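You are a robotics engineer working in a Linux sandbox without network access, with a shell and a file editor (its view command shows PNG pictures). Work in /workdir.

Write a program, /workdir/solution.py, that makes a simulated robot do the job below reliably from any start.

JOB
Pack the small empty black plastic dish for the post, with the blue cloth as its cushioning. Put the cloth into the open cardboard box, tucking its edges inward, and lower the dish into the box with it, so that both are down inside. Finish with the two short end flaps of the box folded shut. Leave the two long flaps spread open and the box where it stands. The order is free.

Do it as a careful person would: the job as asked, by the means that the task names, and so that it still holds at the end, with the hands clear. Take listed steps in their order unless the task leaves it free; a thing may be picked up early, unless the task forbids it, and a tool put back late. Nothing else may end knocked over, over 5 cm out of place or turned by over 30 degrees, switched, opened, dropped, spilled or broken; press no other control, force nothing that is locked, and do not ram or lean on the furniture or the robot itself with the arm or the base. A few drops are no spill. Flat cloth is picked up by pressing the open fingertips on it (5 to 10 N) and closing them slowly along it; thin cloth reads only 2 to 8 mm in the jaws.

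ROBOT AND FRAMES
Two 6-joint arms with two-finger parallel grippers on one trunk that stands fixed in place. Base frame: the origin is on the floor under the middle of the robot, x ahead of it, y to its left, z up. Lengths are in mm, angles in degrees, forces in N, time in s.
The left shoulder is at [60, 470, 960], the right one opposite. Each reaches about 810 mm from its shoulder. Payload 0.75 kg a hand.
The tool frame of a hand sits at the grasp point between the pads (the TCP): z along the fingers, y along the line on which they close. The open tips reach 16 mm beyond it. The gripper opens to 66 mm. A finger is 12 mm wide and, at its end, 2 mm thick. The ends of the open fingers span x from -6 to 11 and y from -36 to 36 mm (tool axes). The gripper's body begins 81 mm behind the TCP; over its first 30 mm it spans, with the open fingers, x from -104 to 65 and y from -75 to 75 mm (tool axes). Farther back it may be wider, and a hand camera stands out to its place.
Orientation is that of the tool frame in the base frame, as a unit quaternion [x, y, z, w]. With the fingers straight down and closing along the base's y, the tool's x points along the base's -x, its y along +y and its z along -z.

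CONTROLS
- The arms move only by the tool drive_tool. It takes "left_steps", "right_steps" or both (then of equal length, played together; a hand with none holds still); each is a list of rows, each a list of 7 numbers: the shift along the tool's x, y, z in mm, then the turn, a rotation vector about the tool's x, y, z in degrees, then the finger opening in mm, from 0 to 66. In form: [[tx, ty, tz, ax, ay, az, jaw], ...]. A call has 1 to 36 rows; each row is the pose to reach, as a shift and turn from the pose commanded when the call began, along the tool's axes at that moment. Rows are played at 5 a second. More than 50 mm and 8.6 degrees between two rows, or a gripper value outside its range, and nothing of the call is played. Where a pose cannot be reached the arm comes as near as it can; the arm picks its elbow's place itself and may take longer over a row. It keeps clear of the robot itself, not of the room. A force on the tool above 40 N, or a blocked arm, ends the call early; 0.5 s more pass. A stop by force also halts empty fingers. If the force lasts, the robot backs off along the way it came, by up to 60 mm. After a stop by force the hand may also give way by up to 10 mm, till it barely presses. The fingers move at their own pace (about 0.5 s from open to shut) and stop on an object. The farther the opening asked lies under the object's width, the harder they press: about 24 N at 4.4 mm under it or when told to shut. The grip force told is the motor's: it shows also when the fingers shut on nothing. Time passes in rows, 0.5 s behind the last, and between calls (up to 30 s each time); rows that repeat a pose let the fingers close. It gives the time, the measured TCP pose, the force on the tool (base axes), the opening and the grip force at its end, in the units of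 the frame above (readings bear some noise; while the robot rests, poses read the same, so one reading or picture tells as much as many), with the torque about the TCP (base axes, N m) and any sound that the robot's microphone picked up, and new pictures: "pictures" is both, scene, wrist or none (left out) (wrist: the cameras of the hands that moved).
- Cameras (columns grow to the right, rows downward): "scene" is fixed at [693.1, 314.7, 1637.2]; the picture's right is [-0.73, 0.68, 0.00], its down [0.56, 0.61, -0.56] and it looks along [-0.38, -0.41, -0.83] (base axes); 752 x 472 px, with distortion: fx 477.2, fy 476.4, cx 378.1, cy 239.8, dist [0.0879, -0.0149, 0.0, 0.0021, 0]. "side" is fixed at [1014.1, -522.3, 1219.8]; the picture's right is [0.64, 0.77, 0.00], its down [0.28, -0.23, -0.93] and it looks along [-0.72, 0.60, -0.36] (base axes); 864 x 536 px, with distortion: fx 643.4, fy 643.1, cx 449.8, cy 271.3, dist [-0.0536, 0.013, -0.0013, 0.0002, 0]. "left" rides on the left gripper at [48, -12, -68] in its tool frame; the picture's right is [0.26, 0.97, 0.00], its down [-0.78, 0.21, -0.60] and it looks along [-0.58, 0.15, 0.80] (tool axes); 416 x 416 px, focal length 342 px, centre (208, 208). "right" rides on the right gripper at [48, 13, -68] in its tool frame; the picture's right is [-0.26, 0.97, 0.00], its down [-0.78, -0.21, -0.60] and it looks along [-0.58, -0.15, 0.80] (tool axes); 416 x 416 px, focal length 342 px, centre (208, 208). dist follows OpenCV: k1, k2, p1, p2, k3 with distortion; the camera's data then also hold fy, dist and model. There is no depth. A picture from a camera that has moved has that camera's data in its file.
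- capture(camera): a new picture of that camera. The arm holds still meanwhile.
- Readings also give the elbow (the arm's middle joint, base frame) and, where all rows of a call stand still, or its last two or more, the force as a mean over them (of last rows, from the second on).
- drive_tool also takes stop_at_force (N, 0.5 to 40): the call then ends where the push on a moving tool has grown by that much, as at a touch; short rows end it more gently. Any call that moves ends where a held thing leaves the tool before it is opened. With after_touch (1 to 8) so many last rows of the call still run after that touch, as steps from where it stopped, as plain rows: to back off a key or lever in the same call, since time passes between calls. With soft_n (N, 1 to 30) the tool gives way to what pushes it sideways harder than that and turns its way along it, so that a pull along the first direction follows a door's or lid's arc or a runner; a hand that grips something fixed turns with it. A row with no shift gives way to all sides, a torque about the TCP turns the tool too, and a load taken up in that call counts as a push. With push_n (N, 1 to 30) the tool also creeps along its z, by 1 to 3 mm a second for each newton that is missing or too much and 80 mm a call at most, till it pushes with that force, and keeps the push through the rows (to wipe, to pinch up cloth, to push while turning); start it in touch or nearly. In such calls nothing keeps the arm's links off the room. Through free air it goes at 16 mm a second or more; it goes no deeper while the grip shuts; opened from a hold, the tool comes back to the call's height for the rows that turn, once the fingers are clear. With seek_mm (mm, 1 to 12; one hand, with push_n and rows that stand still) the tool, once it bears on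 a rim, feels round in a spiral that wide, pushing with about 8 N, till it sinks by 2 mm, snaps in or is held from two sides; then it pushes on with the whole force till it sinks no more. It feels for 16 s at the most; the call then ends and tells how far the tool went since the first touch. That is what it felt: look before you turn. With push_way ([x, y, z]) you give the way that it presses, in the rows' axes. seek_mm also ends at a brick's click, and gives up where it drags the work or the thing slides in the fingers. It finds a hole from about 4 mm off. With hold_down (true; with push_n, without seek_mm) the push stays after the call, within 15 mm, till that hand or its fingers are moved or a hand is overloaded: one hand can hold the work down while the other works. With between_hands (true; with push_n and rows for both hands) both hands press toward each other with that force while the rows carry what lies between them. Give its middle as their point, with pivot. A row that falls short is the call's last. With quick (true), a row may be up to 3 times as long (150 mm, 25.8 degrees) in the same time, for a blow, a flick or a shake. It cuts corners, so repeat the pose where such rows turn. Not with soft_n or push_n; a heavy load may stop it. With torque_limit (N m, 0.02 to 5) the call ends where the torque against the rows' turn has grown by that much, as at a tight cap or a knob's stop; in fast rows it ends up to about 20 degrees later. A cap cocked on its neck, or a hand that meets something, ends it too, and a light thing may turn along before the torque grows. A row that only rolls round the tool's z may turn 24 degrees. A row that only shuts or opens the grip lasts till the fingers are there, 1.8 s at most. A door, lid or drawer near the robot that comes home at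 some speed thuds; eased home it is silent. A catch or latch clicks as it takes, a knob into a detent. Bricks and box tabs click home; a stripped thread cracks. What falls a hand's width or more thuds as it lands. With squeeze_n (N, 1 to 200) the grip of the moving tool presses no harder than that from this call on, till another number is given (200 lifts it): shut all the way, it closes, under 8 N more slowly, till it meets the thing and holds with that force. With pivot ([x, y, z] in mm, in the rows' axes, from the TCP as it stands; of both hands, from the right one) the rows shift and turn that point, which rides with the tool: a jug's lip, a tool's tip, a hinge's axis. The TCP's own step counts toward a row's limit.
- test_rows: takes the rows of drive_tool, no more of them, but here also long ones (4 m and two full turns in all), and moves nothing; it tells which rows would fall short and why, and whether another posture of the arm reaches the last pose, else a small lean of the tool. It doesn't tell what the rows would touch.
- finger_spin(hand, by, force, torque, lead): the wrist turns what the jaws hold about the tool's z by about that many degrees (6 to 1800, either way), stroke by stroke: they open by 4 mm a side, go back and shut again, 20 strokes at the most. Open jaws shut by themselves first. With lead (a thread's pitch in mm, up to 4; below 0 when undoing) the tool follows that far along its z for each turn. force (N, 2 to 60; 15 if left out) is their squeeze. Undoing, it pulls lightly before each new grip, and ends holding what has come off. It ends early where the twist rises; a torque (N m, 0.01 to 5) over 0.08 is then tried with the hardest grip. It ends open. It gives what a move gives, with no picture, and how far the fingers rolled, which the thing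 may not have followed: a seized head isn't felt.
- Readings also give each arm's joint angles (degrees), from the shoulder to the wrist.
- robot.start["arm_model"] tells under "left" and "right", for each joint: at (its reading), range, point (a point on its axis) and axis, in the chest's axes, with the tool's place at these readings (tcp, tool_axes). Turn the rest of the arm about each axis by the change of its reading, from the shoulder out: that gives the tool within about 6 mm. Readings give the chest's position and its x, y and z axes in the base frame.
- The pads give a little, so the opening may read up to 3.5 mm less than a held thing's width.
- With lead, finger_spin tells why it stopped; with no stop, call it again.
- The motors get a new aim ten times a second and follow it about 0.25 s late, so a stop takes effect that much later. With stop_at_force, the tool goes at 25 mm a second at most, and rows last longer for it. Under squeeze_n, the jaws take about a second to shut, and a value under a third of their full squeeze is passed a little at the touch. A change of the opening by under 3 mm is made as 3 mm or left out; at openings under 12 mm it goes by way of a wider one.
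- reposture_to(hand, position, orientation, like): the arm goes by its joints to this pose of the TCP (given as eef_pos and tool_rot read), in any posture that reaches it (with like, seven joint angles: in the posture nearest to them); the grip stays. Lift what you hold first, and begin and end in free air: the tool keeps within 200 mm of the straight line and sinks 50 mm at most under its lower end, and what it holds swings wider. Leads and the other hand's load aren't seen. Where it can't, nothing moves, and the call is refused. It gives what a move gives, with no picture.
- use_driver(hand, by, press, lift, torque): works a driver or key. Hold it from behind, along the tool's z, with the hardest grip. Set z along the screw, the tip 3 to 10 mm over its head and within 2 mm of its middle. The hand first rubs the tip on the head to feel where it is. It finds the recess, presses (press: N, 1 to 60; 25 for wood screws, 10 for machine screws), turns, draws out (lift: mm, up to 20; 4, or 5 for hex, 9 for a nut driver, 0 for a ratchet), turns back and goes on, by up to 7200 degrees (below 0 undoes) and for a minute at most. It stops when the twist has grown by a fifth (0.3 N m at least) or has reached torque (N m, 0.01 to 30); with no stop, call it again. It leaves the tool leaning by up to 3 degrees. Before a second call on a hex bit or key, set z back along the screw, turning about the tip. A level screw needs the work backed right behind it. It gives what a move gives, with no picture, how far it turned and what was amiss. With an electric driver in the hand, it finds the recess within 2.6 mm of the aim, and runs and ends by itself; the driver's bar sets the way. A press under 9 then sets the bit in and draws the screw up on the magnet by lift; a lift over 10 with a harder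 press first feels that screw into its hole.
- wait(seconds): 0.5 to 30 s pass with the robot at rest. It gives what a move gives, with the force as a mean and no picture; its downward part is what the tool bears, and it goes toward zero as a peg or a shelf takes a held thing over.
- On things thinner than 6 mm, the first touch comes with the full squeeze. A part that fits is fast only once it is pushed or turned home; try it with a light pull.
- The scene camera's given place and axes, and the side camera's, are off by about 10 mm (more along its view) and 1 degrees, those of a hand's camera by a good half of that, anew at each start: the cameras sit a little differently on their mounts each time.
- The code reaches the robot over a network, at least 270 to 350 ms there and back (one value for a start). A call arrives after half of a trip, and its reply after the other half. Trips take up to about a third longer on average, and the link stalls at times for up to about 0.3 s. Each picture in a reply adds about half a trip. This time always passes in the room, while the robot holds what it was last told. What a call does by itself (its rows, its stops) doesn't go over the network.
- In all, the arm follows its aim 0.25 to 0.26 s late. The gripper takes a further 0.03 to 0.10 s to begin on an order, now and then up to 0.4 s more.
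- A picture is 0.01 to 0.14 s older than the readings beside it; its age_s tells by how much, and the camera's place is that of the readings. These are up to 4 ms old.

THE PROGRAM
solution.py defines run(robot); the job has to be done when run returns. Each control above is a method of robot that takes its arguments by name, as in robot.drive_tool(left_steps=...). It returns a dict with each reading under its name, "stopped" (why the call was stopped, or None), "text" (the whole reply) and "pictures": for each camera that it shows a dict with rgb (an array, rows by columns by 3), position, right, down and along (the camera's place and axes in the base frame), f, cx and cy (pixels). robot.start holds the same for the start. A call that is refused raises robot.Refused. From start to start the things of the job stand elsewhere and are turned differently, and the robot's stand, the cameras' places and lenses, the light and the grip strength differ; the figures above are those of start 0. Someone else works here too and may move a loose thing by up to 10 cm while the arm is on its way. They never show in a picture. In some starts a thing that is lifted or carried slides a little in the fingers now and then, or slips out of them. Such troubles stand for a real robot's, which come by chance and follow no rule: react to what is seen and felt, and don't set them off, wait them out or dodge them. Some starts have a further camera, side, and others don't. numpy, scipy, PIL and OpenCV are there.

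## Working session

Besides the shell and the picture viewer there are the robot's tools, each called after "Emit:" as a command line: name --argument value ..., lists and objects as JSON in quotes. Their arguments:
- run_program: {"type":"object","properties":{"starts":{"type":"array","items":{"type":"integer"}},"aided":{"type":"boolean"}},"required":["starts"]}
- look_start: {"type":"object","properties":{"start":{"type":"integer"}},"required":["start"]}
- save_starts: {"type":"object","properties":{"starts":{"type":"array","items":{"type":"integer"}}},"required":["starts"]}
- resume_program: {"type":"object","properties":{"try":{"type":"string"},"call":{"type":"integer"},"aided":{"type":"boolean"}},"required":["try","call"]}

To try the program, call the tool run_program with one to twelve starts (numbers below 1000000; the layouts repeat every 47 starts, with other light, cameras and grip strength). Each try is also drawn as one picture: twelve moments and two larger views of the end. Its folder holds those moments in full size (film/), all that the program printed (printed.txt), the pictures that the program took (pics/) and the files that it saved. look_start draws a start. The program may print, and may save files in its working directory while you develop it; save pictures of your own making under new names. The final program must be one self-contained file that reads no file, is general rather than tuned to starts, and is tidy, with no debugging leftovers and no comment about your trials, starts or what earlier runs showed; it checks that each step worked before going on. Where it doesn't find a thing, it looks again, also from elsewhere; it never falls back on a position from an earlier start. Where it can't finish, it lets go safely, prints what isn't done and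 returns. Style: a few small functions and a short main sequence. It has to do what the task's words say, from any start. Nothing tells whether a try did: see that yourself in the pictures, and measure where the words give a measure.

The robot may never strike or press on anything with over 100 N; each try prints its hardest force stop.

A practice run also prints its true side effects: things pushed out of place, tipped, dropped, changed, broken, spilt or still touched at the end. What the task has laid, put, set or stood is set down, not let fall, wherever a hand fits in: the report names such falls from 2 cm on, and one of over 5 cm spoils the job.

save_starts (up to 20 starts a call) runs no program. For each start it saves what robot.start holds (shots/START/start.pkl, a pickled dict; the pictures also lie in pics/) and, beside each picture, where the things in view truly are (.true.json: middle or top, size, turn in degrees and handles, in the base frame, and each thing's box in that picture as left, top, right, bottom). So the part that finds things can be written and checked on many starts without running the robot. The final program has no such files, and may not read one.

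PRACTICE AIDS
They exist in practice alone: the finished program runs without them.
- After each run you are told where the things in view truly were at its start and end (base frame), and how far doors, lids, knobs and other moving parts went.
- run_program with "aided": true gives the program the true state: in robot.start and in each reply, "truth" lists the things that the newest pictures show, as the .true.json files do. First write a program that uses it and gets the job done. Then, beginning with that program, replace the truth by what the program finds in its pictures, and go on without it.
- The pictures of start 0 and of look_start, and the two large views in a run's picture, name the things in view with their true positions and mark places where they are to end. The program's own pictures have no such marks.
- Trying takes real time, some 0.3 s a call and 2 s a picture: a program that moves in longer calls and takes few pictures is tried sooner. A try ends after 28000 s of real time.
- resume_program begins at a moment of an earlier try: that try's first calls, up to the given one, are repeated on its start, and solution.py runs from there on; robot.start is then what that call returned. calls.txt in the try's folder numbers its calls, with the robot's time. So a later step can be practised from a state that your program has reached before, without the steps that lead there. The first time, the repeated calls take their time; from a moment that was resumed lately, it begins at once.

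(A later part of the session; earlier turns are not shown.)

View /workdir/dev/m1.png

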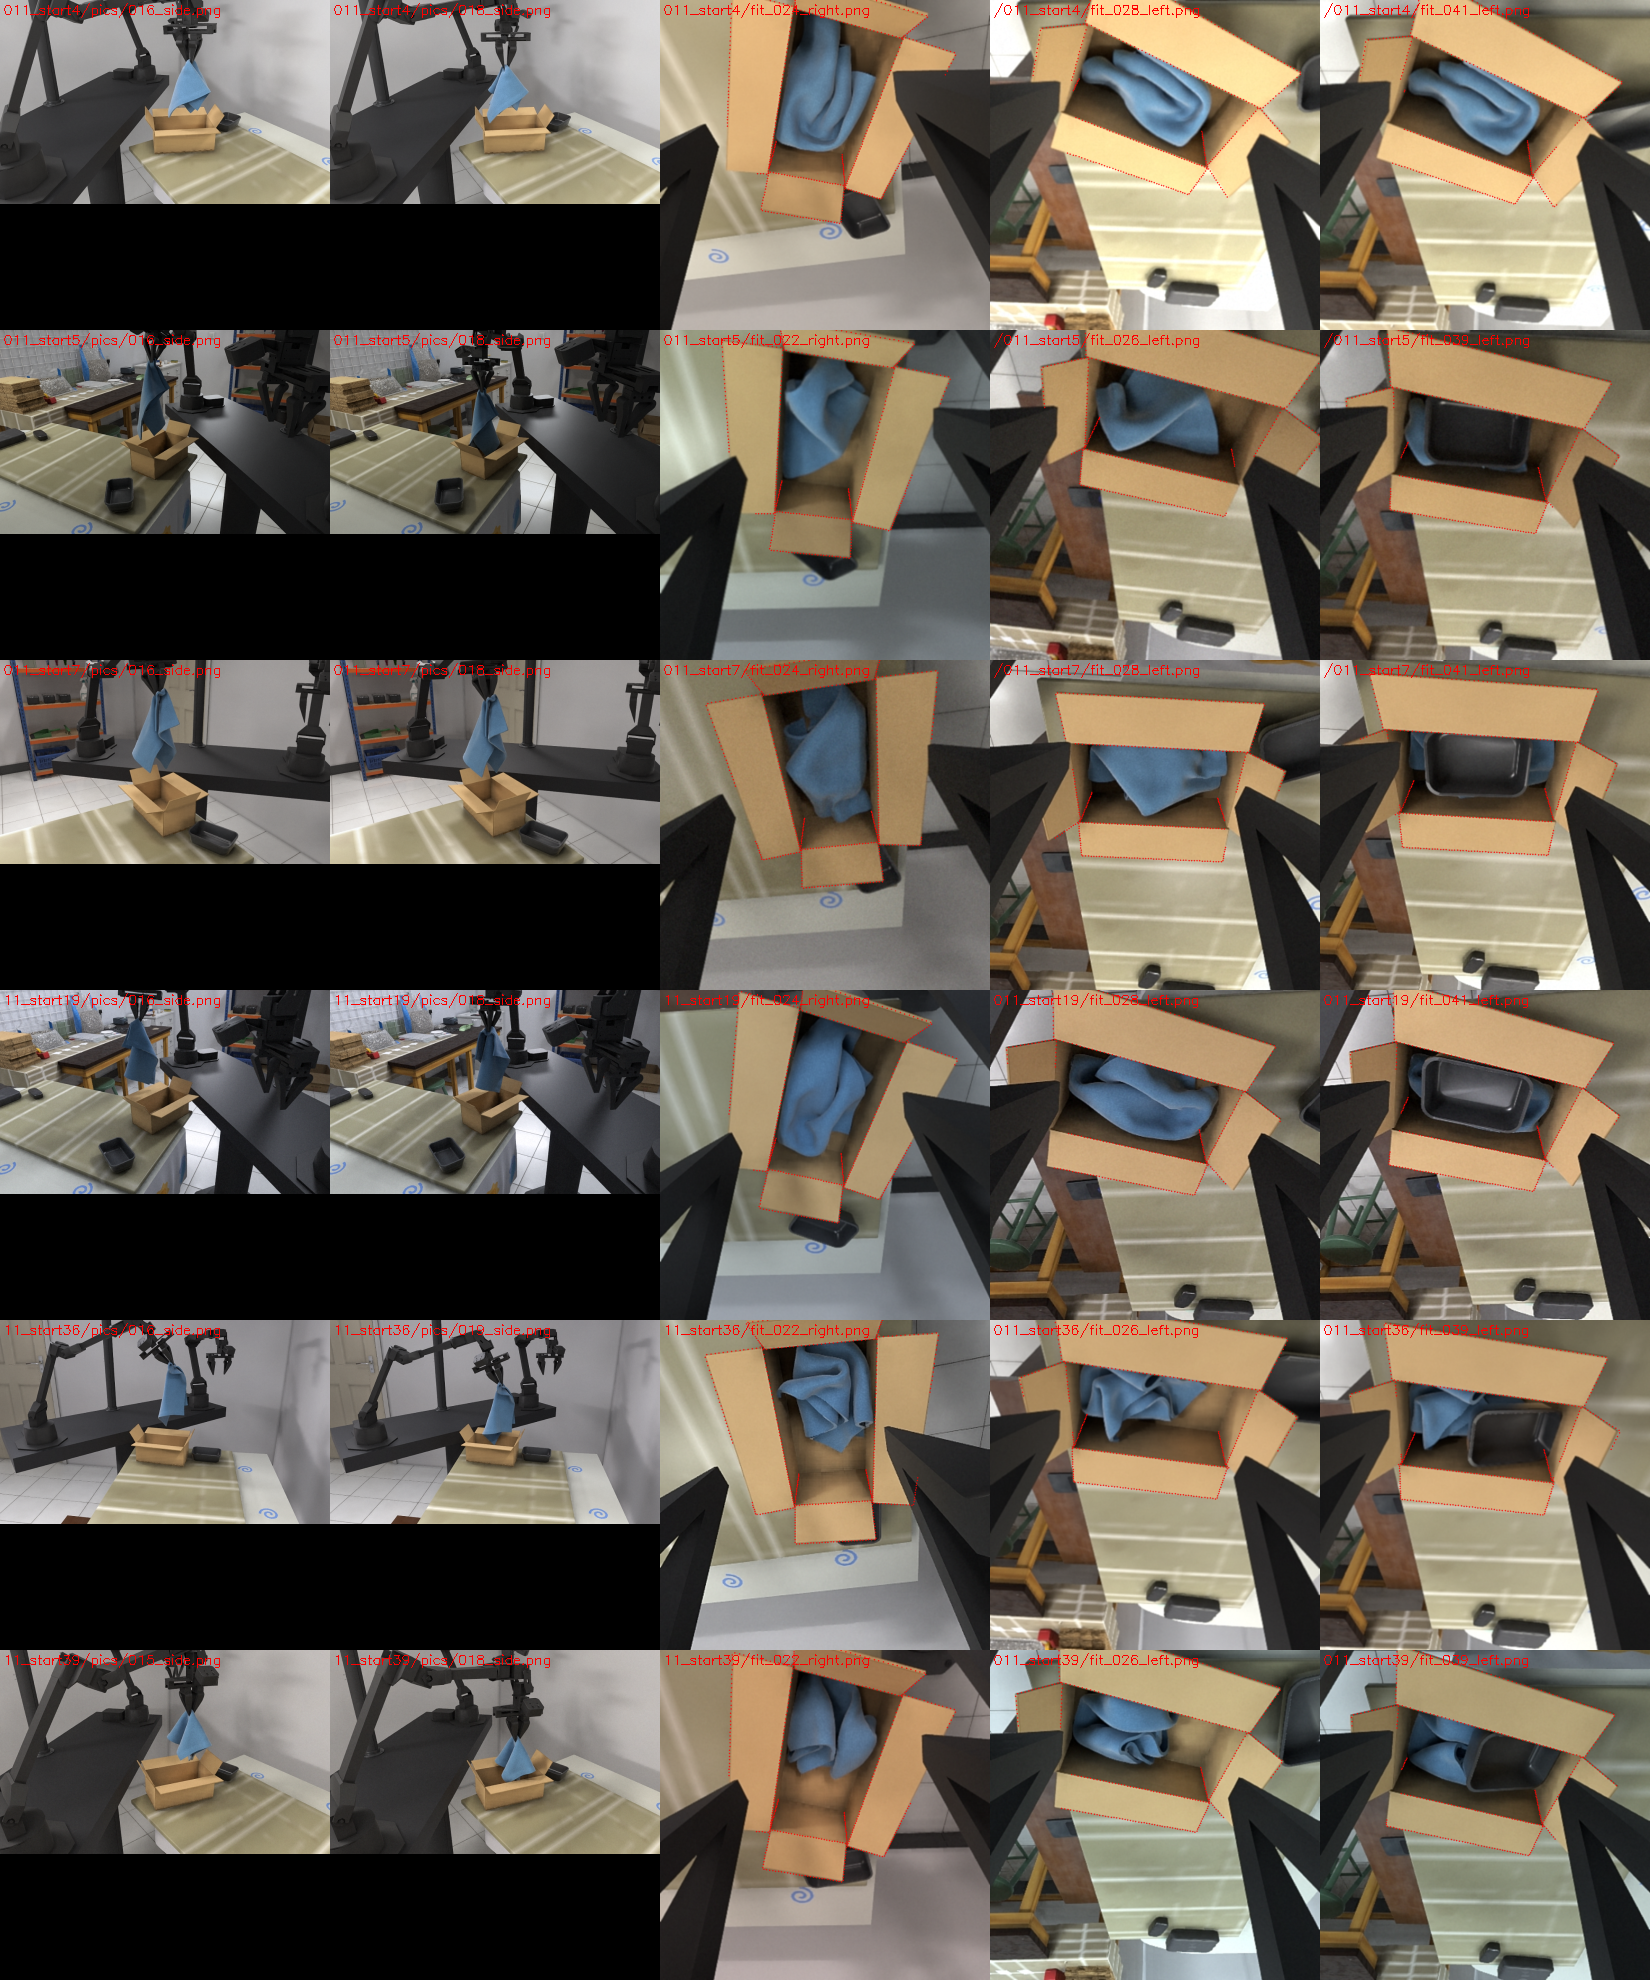

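```bash
cd /workdir; ls; ls dev src runs | head -100; cat src/p1.py src/p2.py
```

```text
__pycache__
dev
pics
runs
shots
solution.py
src
start0
dev:
an1.py
an2.py
an3.py
an4.py
an5.py
an6.py
an7.py
base.py
build.sh
debug.py
e1.py
e2.py
e3.py
e4.py
key.py
kin.py
lib0.py
lib1.py
m1.png
m2.png
mont.py
t1.py
t2.py
t3.py
t4.py
tab.py
vis0.py
x1.py

runs:
004_start2
005_start4
006_start4
006_start7
007_start4
008_start4
009_start30
010_start0
010_start4
011_start19
011_start36
011_start39
011_start4
011_start5
011_start7

src:
p1.py
p2.py
p2b.py
p3.py
p4.py
p5.py
"""Pack the cloth and the dish into the cardboard box and fold its short flaps shut.

Lengths are in mm and angles in degrees. A pose is a 4 x 4 matrix.
"""
from functools import lru_cache, partial
from itertools import product

import cv2
import numpy as np
from numpy.linalg import inv, norm
from scipy.optimize import least_squares
from scipy.spatial import ConvexHull
from scipy.spatial.transform import Rotation

X, Y, Z = np.eye(3)
TABLE = 761.0                                   # height of the work top
TRAVEL = TABLE + 220                            # an empty hand clears everything here
BOX_X, BOX_Y, FLOOR, RIM = 101.0, 55.0, 6.0, 86.0   # inside of the box, from its foot
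FLAP, FLAP_OPEN, FLAP_SHUT = 54.5, -30.0, 90.0  # length and angles from upright
DISH_X, DISH_Y, DISH_Z, TAPER = 61.0, 39.0, 38.0, 10.0
CLOTH = 130.0                                   # half its side
UPPER_ARM, FOREARM, HAND = 305.9, 300.0, 199.7
STRETCH = 583.0                                 # farthest from shoulder to wrist
TIP, WIDE = 16.0, 66.0                          # fingertips beyond the TCP, full opening


# Geometry

def shift(x=0.0, y=0.0, z=0.0):
    pose = np.eye(4)
    pose[:3, 3] = x, y, z
    return pose


def turn(axis, angle=1.0):
    pose = np.eye(4)
    pose[:3, :3] = cv2.Rodrigues(np.radians(np.multiply(axis, float(angle))))[0]
    return pose


def turn_vector(pose):
    return Rotation.from_matrix(pose[:3, :3]).as_rotvec(degrees=True)


def turned_in_place(pose, vector):
    return shift(*pose[:3, 3]) @ turn(vector) @ shift(*-pose[:3, 3]) @ pose


def on_table(x, y, yaw=0.0):
    return shift(x, y, TABLE) @ turn(Z, yaw)


def apply(pose, points):
    return np.asarray(points) @ pose[:3, :3].T + pose[:3, 3]


def bearing(vector):
    return np.degrees(np.arctan2(vector[1], vector[0]))


DOWN = turn(Y, 180)                             # fingers straight down


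# Shapes, each a list of convex point sets in the thing's own frame

def rectangle(x0, x1, y0, y1, z=0.0):
    return np.array([(x0, y0, z), (x1, y0, z), (x1, y1, z), (x0, y1, z)], float)


def hinge(end):
    """Frame of a short flap's hinge (end 0 or 180): y along it, x into the box, z up."""
    return turn(Z, end) @ shift(-BOX_X, 0, RIM)


def flap_plate(frame, angle, half_width):
    return apply(frame @ turn(Y, angle - 90), rectangle(0, FLAP, -half_width, half_width))


def box_plates(flaps):
    """Long flaps, short flaps at their angles (None leaves one out), walls and floor."""
    floor = rectangle(-BOX_X, BOX_X, -BOX_Y, BOX_Y, FLOOR)
    top = floor + (RIM - FLOOR) * Z
    longs = [flap_plate(turn(Z, side) @ shift(-BOX_Y, 0, RIM + 3), -80, BOX_X + 2) for side in (90, -90)]
    shorts = [flap_plate(hinge(end), angle, BOX_Y - 1) for end, angle in flaps.items() if angle is not None]
    walls = [(floor[i - 1], floor[i], top[i], top[i - 1]) for i in range(4)]
    return np.array(longs + shorts + walls + [floor])


def rounded(half_x, half_y, radius, z):
    angles = np.radians([quarter + a for quarter in (0, 90, 180, 270) for a in (1, 23, 45, 67, 89)])
    arc = np.c_[np.cos(angles), np.sin(angles)]
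    return np.c_[np.sign(arc) * (half_x - radius, half_y - radius) + radius * arc, np.full(len(arc), z)]


OPENING = [rectangle(-BOX_X, BOX_X, -BOX_Y, BOX_Y, RIM)]
DISH_SHAPE = [np.r_[rounded(DISH_X, DISH_Y, 16, DISH_Z), rounded(DISH_X - 8, DISH_Y - 8, 10, 0)]]
CLOTH_SHAPE = [rectangle(-CLOTH, CLOTH, -CLOTH, CLOTH, 3)]


def hand_shape(jaw):
    """Fingers, gripper body, both hand cameras and wrist, each between two rectangles."""
    parts = []
    for side in (1, -1):
        inner = side * jaw / 2
        root = rectangle(-18, 29, inner, inner + side * 24, -45)
        parts += [(rectangle(-4, 8, inner, inner + side * 3, TIP), root), (root, root - 34 * Z)]
    for outline, front, back in (((-22, 27, -75, 75), -79, -100), ((30, 66, -30, 30), -60, -100),
                                 ((-112, -25, -27, 27), -90, -135), ((-35, 35, -35, 35), -98, -222)):
        parts.append((rectangle(*outline, front), rectangle(*outline, back)))
    return [np.concatenate(part) for part in parts]


def along(start, end, spacing):
    return np.linspace(start, end, int(norm(end - start) / spacing) + 2)


def dotted(plates):
    """Points all over some rectangular plates."""
    return np.concatenate([along(p, p + d - a, 8) for a, b, _, d in plates for p in along(a, b, 8)])


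@lru_cache(maxsize=None)
def hand_planes(jaw):
    return np.array([ConvexHull(part).equations for part in hand_shape(jaw)]), np.concatenate(hand_shape(jaw))


def room(pose, jaw, obstacles):
    """How far the hand keeps from the obstacle points and from the table; negative in a collision."""
    planes, corners = hand_planes(jaw)
    gaps = planes[..., :3] @ apply(inv(pose), obstacles).T + planes[..., 3:]
    return min(gaps.max(axis=1).min(), apply(pose, corners[corners[:, 2] < 0])[:, 2].min() - TABLE)


# Seeing

CELL = 3.0
GRID = np.stack(np.broadcast_arrays(np.arange(90, 1000, CELL)[:, None], np.arange(-750, 750, CELL), TABLE), -1)


class View:
    """One picture, with the robot masked out, its colours balanced, and a view from above."""

    def __init__(self, picture, robot_shape):
        self.pose = shift(*picture["position"])
        axes = np.transpose([picture["right"], picture["down"], picture["along"]])
        self.pose[:3, :3] = Rotation.from_matrix(axes).as_matrix()
        self.focal = np.array([picture["f"], picture.get("fy", picture["f"])])
        self.centre = np.array([picture["cx"], picture["cy"]]) - 0.5
        self.lens = picture.get("dist", np.zeros(5))
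        logs = np.log(cv2.GaussianBlur(picture["rgb"].astype(np.float32), (0, 0), 1) + 10)
        self.light = logs.mean(axis=2)
        robot = self.silhouette(robot_shape) > 0
        self.free = 1 - cv2.dilate(np.uint8(robot), np.ones((31, 31)))
        grey = robot & (self.light <= np.median(self.light[robot])) if robot.any() else self.free > 0
        self.warmth = logs[..., 0] - logs[..., 2]
        self.warmth -= np.median(self.warmth[grey])

    def project(self, points, pose=None):
        """Pixels of these points; those behind the camera land far outside the picture."""
        local = apply(inv(self.pose if pose is None else pose), points)
        x, y = np.moveaxis(local[..., :2] / np.maximum(local[..., 2:], 1), -1, 0)
        k1, k2, p1, p2 = self.lens[:4]
        r2 = np.minimum(x * x + y * y, 1.5)
        gain = 1 + k1 * r2 + k2 * r2 * r2
        bent = np.stack([x * gain + 2 * p1 * x * y + p2 * (r2 + 2 * x * x),
                         y * gain + 2 * p2 * x * y + p1 * (r2 + 2 * y * y)], -1)
        return np.where(local[..., 2:] > 1, np.clip(bent * self.focal + self.centre, -9999, 9999), -9999)

    def silhouette(self, shape):
        outlines = [self.project(part) for part in shape]
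        return filled(self.light.shape, [pixels for pixels in outlines if (pixels > -9999).all()])

    def hide(self, shape):
        self.free = self.free * (1 - self.silhouette(shape))

    def sample(self, image, points):
        pixels = self.project(points).astype(np.float32)
        return cv2.remap(image.astype(np.float32), pixels, None, cv2.INTER_LINEAR)

    def card(self):
        return np.clip((self.warmth - 0.25) / 0.2, 0, 1)

    def blue(self):
        return np.clip((-self.warmth - 0.15) / 0.2, 0, 1)

    def dark(self):
        bright = np.percentile(self.light, 80)
        return np.clip((bright - 0.2 - self.light) / 0.7, 0, 1) * np.clip(1.5 - np.abs(self.warmth) / 0.15, 0, 1)


def filled(size, outlines):
    mask = np.zeros(size, np.uint8)
    for outline in outlines:
        cv2.fillConvexPoly(mask, cv2.convexHull(np.int32(np.round(outline * 8))), 1, shift=3)
    return mask


def stencil(view, shape, hollow, pose):
    """The shape less its hollow, as the camera throws it on the table, and a ring around it."""
    eye = view.pose[:3, 3]

    def thrown(part):
        rays = apply(pose, part) - eye
        return (eye + rays * (TABLE - eye[2]) / rays[:, 2:] - pose[:3, 3])[:, 1::-1] / CELL

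    half = int(min(np.abs(thrown(np.concatenate(shape))).max(), 200)) + 8
    body, hole = (filled((2 * half + 1,) * 2, [thrown(part) + half for part in parts]) for parts in (shape, hollow))
    ring = cv2.dilate(body, cv2.getStructuringElement(cv2.MORPH_ELLIPSE, (13, 13))) - body
    return body * (1 - hole), ring


def agreement(colour, seen, masks):
    """For each place: how clearly the colour fills the first mask and not the second (up to 1)."""
    stats = []
    for mask in masks:
        weight, total, squares = (cv2.filter2D(seen * colour ** power, -1, np.float32(mask) / max(mask.sum(), 1),
                                               borderType=cv2.BORDER_CONSTANT) for power in range(3))
        weight = np.maximum(weight, 1e-3)
        stats.append((weight, total / weight, np.maximum(squares / weight - (total / weight) ** 2, 0)))
    (seen_in, mean_in, spread_in), (seen_out, mean_out, spread_out) = stats
    step = (mean_in - mean_out) / 2
    coverage = np.minimum(seen_in, seen_out)
    return step / np.sqrt(step ** 2 + (spread_in + spread_out) / 2 + 0.03) * np.minimum(coverage * 3, coverage ** 0.15)


def match(view, colour, shape, hollow, allowed):
    """Best score and pose for a shape of this colour; allowed weighs the cells of the table."""
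    top, seen = view.sample(colour, GRID), view.sample(view.free, GRID)
    eye, points = view.pose[:3, 3], np.concatenate(shape)
    scale = (eye[2] - TABLE) / (eye[2] - TABLE - 0.7 * points[:, 2].max())
    lump = cv2.GaussianBlur(top * seen, (0, 0), norm(points[:, :2], axis=1).max() / CELL / 2) * allowed
    spot, yaw, score = GRID[np.unravel_index(lump.argmax(), lump.shape)][:2], 0.0, 0.0
    for turns in (range(0, 180, 20), range(0, 180, 12), range(-6, 7, 3)):
        found = []
        for angle in np.add(turns, yaw):
            scores = allowed * agreement(top, seen, stencil(view, shape, hollow, on_table(*spot, angle)))
            found.append((scores.max(), angle, *GRID[np.unravel_index(scores.argmax(), scores.shape)][:2]))
        score, yaw, *place = max(found)
        spot = spot + (place - spot) / scale
    return score, on_table(*spot, yaw)
```

```bash
cd /workdir; cat src/p2b.py src/p3.py
```

```text
def edge_strength(view, pixels, normals, offsets):
    """Change of brightness and colour across an edge, at offsets (pixels) along its normals."""
    def read(image, distances):
        spots = np.float32(pixels[:, None] + distances[:, None] * normals[:, None])
        return cv2.remap(np.float32(image), spots, None, cv2.INTER_LINEAR)

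    steps = [read(image, offsets + 1) - read(image, offsets - 1) for image in (view.light, 2 * view.warmth)]
    return norm(steps, axis=0) * (read(cv2.erode(view.free, np.ones((5, 5)), borderValue=0), offsets) > 0.99)


def edge_points(view, edges, plates, pose, camera):
    """Points on the edges that no plate hides, with their pixels and their normals in the picture."""
    runs = [along(a, b, 4) for a, b in edges]
    points = np.concatenate([(run[1:] + run[:-1]) / 2 for run in runs])
    pixels = view.project(apply(pose, points), camera)
    ahead = view.project(apply(pose, np.concatenate([run[1:] for run in runs])), camera) - pixels
    normals = ahead[:, ::-1] * (1, -1) / np.maximum(norm(ahead, axis=1, keepdims=True), 1e-6)
    seen = cv2.remap(view.free, np.float32(pixels[None]), None, cv2.INTER_NEAREST)[0] > 0
    rays = apply(inv(pose), camera[:3, 3]) - points
    for a, b, _, d in plates:
        to_plate = inv(np.array([b - a, d - a, np.cross(b - a, d - a)]))
        start, way = (points - a) @ to_plate, rays @ to_plate
        share = -start[:, 2] / (way[:, 2] + 1e-12)
        hit = (np.abs(start[:, :2] + share[:, None] * way[:, :2] - 0.5) < 0.51).all(axis=1)
        seen &= ~(hit & (share * norm(rays, axis=1) > 4))
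    return points[seen], pixels[seen], normals[seen]


def corrected(pose, error):
    """The hand's true pose, given its read pose and the error of the reading (height and two tilts)."""
    return shift(z=error[0]) @ turned_in_place(pose, [*error[1:], 0])


def fit_edges(view, edges, plates, pose, hand, error, doubt):
    """Fit a thing on the table, and the error of the hand's reading, to the edges in a wrist picture.

    Returns the pose, the error, and the share of the edges that the picture confirms.
    """
    mount = inv(corrected(hand, error)) @ view.pose
    guess = np.r_[pose[:2, 3], bearing(pose[:, 0]), error]

    def misses(trial):
        placed = view.project(apply(on_table(*trial[:3]), points), corrected(hand, trial[3:]) @ mount)
        return np.r_[((placed - targets) * normals).sum(axis=1), 4 * (trial[3:] - error) / doubt]

    for radius in (16, 12, 8, 6, 4, 3):
        camera = corrected(hand, guess[3:]) @ mount
        points, pixels, normals = edge_points(view, edges, plates, on_table(*guess[:3]), camera)
        if len(points) < 30:
            return pose, error, 0.0
        offsets = np.arange(-radius, radius + 0.1, 0.5)
        strength = edge_strength(view, pixels, normals, offsets)
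        best = (strength * np.exp(-0.5 * (offsets / radius) ** 2)).argmax(axis=1)
        clear = strength.max(axis=1) > 0.05
        points, targets, normals = points[clear], (pixels + offsets[best, None] * normals)[clear], normals[clear]
        scale = max(radius / 4, 0.8) ** 2
        weights = scale / (scale + misses(guess) ** 2) if radius < 16 else np.ones(len(points) + 3)
        weights[-3:] = 1
        guess = least_squares(lambda trial: np.sqrt(weights) * misses(trial), guess, method="trf").x
    view.pose = corrected(hand, guess[3:]) @ mount
    return on_table(*guess[:3]), guess[3:], np.sum(np.abs(misses(guess)[:-3]) < 2) / len(clear)


def sides(corners):
    return list(zip(corners, np.roll(corners, -1, axis=0)))


def box_edges(plates):
    return [edge for flap in plates[:-5] for edge in sides(flap)] + [wall[1:3] for wall in plates[-5:-1]]


def dish_edges(view, pose):
    outline = cv2.convexHull(np.float32(view.project(apply(pose, DISH_SHAPE[0]))), returnPoints=False)
    return sides(DISH_SHAPE[0][outline.ravel()])


def flap_angle(view, box, end):
    """The angle at which a short flap's free edges lie best on the picture's edges."""
    def support(angle):
        flap = flap_plate(hinge(end), angle, BOX_Y - 1)
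        _, pixels, normals = edge_points(view, sides(flap)[:3], box_plates({}), box, view.pose)
        if len(pixels) < 15:
            return 0.0
        strength = edge_strength(view, pixels, normals, np.array([-0.7, 0.7])).mean(axis=1)
        return np.mean(strength / (strength + 0.15))

    return max(range(-60, 93, 2), key=support)


# Moving

class Arm:
    """One arm. Its callers speak of true poses; it allows for reading errors and joint friction."""

    def __init__(self, robot, side, readings):
        self.robot, self.side, self.readings = robot, side, readings
        self.sign = 1 if side == "left" else -1
        self.shoulder = np.array([60.0, 470.0 * self.sign, 960.0])
        self.error = np.zeros(3)
        self.jaw = WIDE if self.reading("grasp_force") < 3 else 0.0
        self.lead = np.array([0, 1.0, -0.3, 0, 0, 0])
        self.resync()

    def reading(self, name):
        return self.readings[f"{self.side}_{name}"]

    def read_pose(self):
        pose = shift(*self.reading("eef_pos"))
        pose[:3, :3] = Rotation.from_quat(self.reading("tool_rot")).as_matrix()
        return pose

    def resync(self):
        """Take the readings as the place aimed at, and infer the command that holds the arm there."""
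        self.aim = self.joints(self.read_pose())
        self.command = self.pose_at(self.aim + self.lead)

    def pose(self):
        return corrected(self.pose_at(self.aim), self.error)

    def distance(self, point):
        return norm((point - self.shoulder)[:2])

    def joints(self, pose):
        """Waist, rise of the upper arm, bend of the elbow and the three wrist angles."""
        wrist = apply(pose, -HAND * Z) - self.shoulder
        span = min(norm(wrist), UPPER_ARM + FOREARM - 1)
        bend = np.arccos((span ** 2 - UPPER_ARM ** 2 - FOREARM ** 2) / (2 * UPPER_ARM * FOREARM))
        rise = np.arcsin(wrist[2] / norm(wrist)) + np.arcsin(FOREARM * np.sin(bend) / span)
        arm = [bearing(wrist), *np.degrees([rise, bend])]
        rest = turn(Y, arm[1] - arm[2]) @ turn(Z, -arm[0]) @ pose @ turn(Y, -90)
        return np.r_[arm, np.degrees([np.arctan2(rest[1, 0], -rest[2, 0]), np.arccos(rest[0, 0]),
                                      np.arctan2(rest[0, 1], rest[0, 2])])]

    def pose_at(self, joints):
        waist, rise, bend, twist, pitch, roll = joints
        elbow = shift(*self.shoulder) @ turn(Z, waist) @ turn(Y, -rise) @ shift(UPPER_ARM)
        wrist = elbow @ turn(Y, bend) @ shift(FOREARM) @ turn(X, twist) @ turn(Y, pitch)
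        return wrist @ turn(X, roll) @ shift(HAND) @ turn(Y, 90)

    def strain(self, pose):
        """By how much this pose passes each of the arm's limits, roughly in mm."""
        wrist = apply(pose, -HAND * Z) - self.shoulder
        excess = max(norm(wrist) - STRETCH, 0)
        _, rise, _, twist, pitch, roll = self.joints(shift(*-excess * wrist / norm(wrist)) @ pose)
        angles = 11 - rise, abs(twist) - 100, pitch - 120, 15 - pitch, abs(roll) - 165
        return np.r_[excess, 4 * np.maximum(angles, 0)]

    def eased(self, pose):
        """This pose with the fingers leaning outward just as far as the arm needs to reach it."""
        outward = turn(Z, bearing(pose[:3, 3] - self.shoulder))[:3, :3]
        span, back = ((vector @ outward)[::2] for vector in (pose[:3, 3] - self.shoulder, -HAND * pose[:3, 2]))
        cosine = ((STRETCH + 4) ** 2 - span @ span - HAND ** 2) / (2 * norm(span) * norm(back))
        lean = np.degrees(np.arccos(np.clip(cosine, -1, 1))) + bearing(span) - bearing(back) % 360
        return turned_in_place(pose, -max(lean, 0) * outward[:, 1])

    def facing(self, point, lean=0.0):
        """The hand at a point, leaning outward from the shoulder, its camera looking outward too."""
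        return shift(*point) @ turn(Z, bearing(point - self.shoulder)) @ turn(Y, -lean) @ DOWN

    def shape(self):
        hand = self.read_pose()
        cube = 45 * np.array(list(product((-1, 1), repeat=3)))
        chain = [self.shoulder - 100 * Z, self.shoulder, self.reading("elbow"), apply(hand, -HAND * Z)]
        links = [np.r_[cube + a, cube + b] for a, b in zip(chain, chain[1:])]
        return [apply(hand, part) for part in hand_shape(self.reading("opening"))] + links

    def drive(self, rows, **options):
        """Play rows; False if the robot stopped them early."""
        self.readings.update(self.robot.drive_tool(**{self.side + "_steps": rows}, **options))
        if self.readings["stopped"] or options:
            self.resync()
        if self.readings["stopped"]:
            self.command = self.read_pose()
        return not self.readings["stopped"]

    def follow(self, poses, jaw=None):
        """Go through closely spaced poses while the opening changes evenly to jaw."""
        jaws = np.linspace(self.jaw, self.jaw if jaw is None else jaw, len(poses) + 1)[1:]
        way, last = [], self.command
        for pose, self.jaw in zip(poses, jaws):
            joints = self.joints(corrected(self.eased(pose), -self.error))
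            slack = (-0.1, 0.25, -0.9, 0, 0, 0), (0.1, 0.0049 * self.distance(pose[:3, 3]), 0.2, 0, 0, 0)
            self.lead, self.aim = np.clip(self.lead + 6 * (joints - self.aim), *slack), joints
            way += [(step, self.jaw) for step in between(last, self.pose_at(joints + self.lead), 49, 8.5)]
            last = way[-1][0]
        for first in range(0, len(way), 36):
            steps = [(inv(self.command) @ pose, opening) for pose, opening in way[first:first + 36]]
            self.command = self.command @ steps[-1][0]
            if not self.drive([[*step[:3, 3], *turn_vector(step), opening] for step, opening in steps]):
                return False
        return True

    def move(self, *poses, jaw=None, step=30):
        """Go straight from pose to pose."""
        poses = [self.pose(), *poses]
        return self.follow([p for a, b in zip(poses, poses[1:]) for p in between(a, b, step, step / 5 + 1)], jaw)

    def grip(self, jaw):
        self.jaw = jaw
        return self.drive([[0, 0, 0, 0, 0, 0, jaw]] * 2)

    def travel(self, goal, height=TRAVEL, jaw=None):
        """Rise to a safe height, cross over with the wrist turning the way its joints allow, and descend."""
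        start = self.pose()
        ends = [self.eased(shift(z=max(0, height - pose[2, 3])) @ pose) for pose in (start, goal)]
        first, last = (self.joints(pose) for pose in ends)
        count = int(max(norm((ends[1] - ends[0])[:3, 3]) / 40, norm((last - first)[[0, 3, 4, 5]]) / 7.5)) + 2
        crossing = [self.pose_at(joints) for joints in np.linspace(first, last, count)]
        for pose, point in zip(crossing, np.linspace(ends[0][:3, 3], ends[1][:3, 3], count)):
            pose[:3, 3] = point
        arrived = self.follow(between(start, ends[0], 35, 7) + crossing[1:] + between(ends[1], goal, 35, 7), jaw)
        if arrived:
            aim = self.aim
            self.resync()
            self.aim = aim
        return arrived


def between(start, end, step, swing):
    """Poses on the straight way to end, at most step mm and swing degrees apart."""
    offset, vector = end[:3, 3] - start[:3, 3], turn_vector(end @ inv(start))
    count = int(max(norm(offset) / step, norm(vector) / swing)) + 1
    return [shift(*offset * share) @ turned_in_place(start, vector * share) for share in np.arange(1, count + 1) / count]


# Planning

def plan(ways, freedoms):
    """The best of several ways to do a step, as (cost, arm, poses).

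    A way is (arm, function). The function takes some numbers, each best at zero and about 1 for a
    tolerable deviation, and gives named stations: (pose, opening, obstacle points).
    """
    def faults(numbers, arm, way):
        stations = way(*numbers).values()
        cramped = [12 - room(*station) for station in stations]
        strained = np.concatenate([arm.strain(pose) for pose, _, _ in stations])
        return np.r_[numbers, np.maximum(cramped, 0) / 3, strained / 3]

    results = []
    for arm, way in sorted(ways, key=lambda option: norm(faults(np.zeros(freedoms), *option)))[:12]:
        fit = least_squares(faults, np.zeros(freedoms), args=(arm, way), ftol=0.01, max_nfev=25)
        results.append((fit.cost, arm, {name: station[0] for name, station in way(*fit.x).items()}))
    return min(results, key=lambda result: result[0])
```

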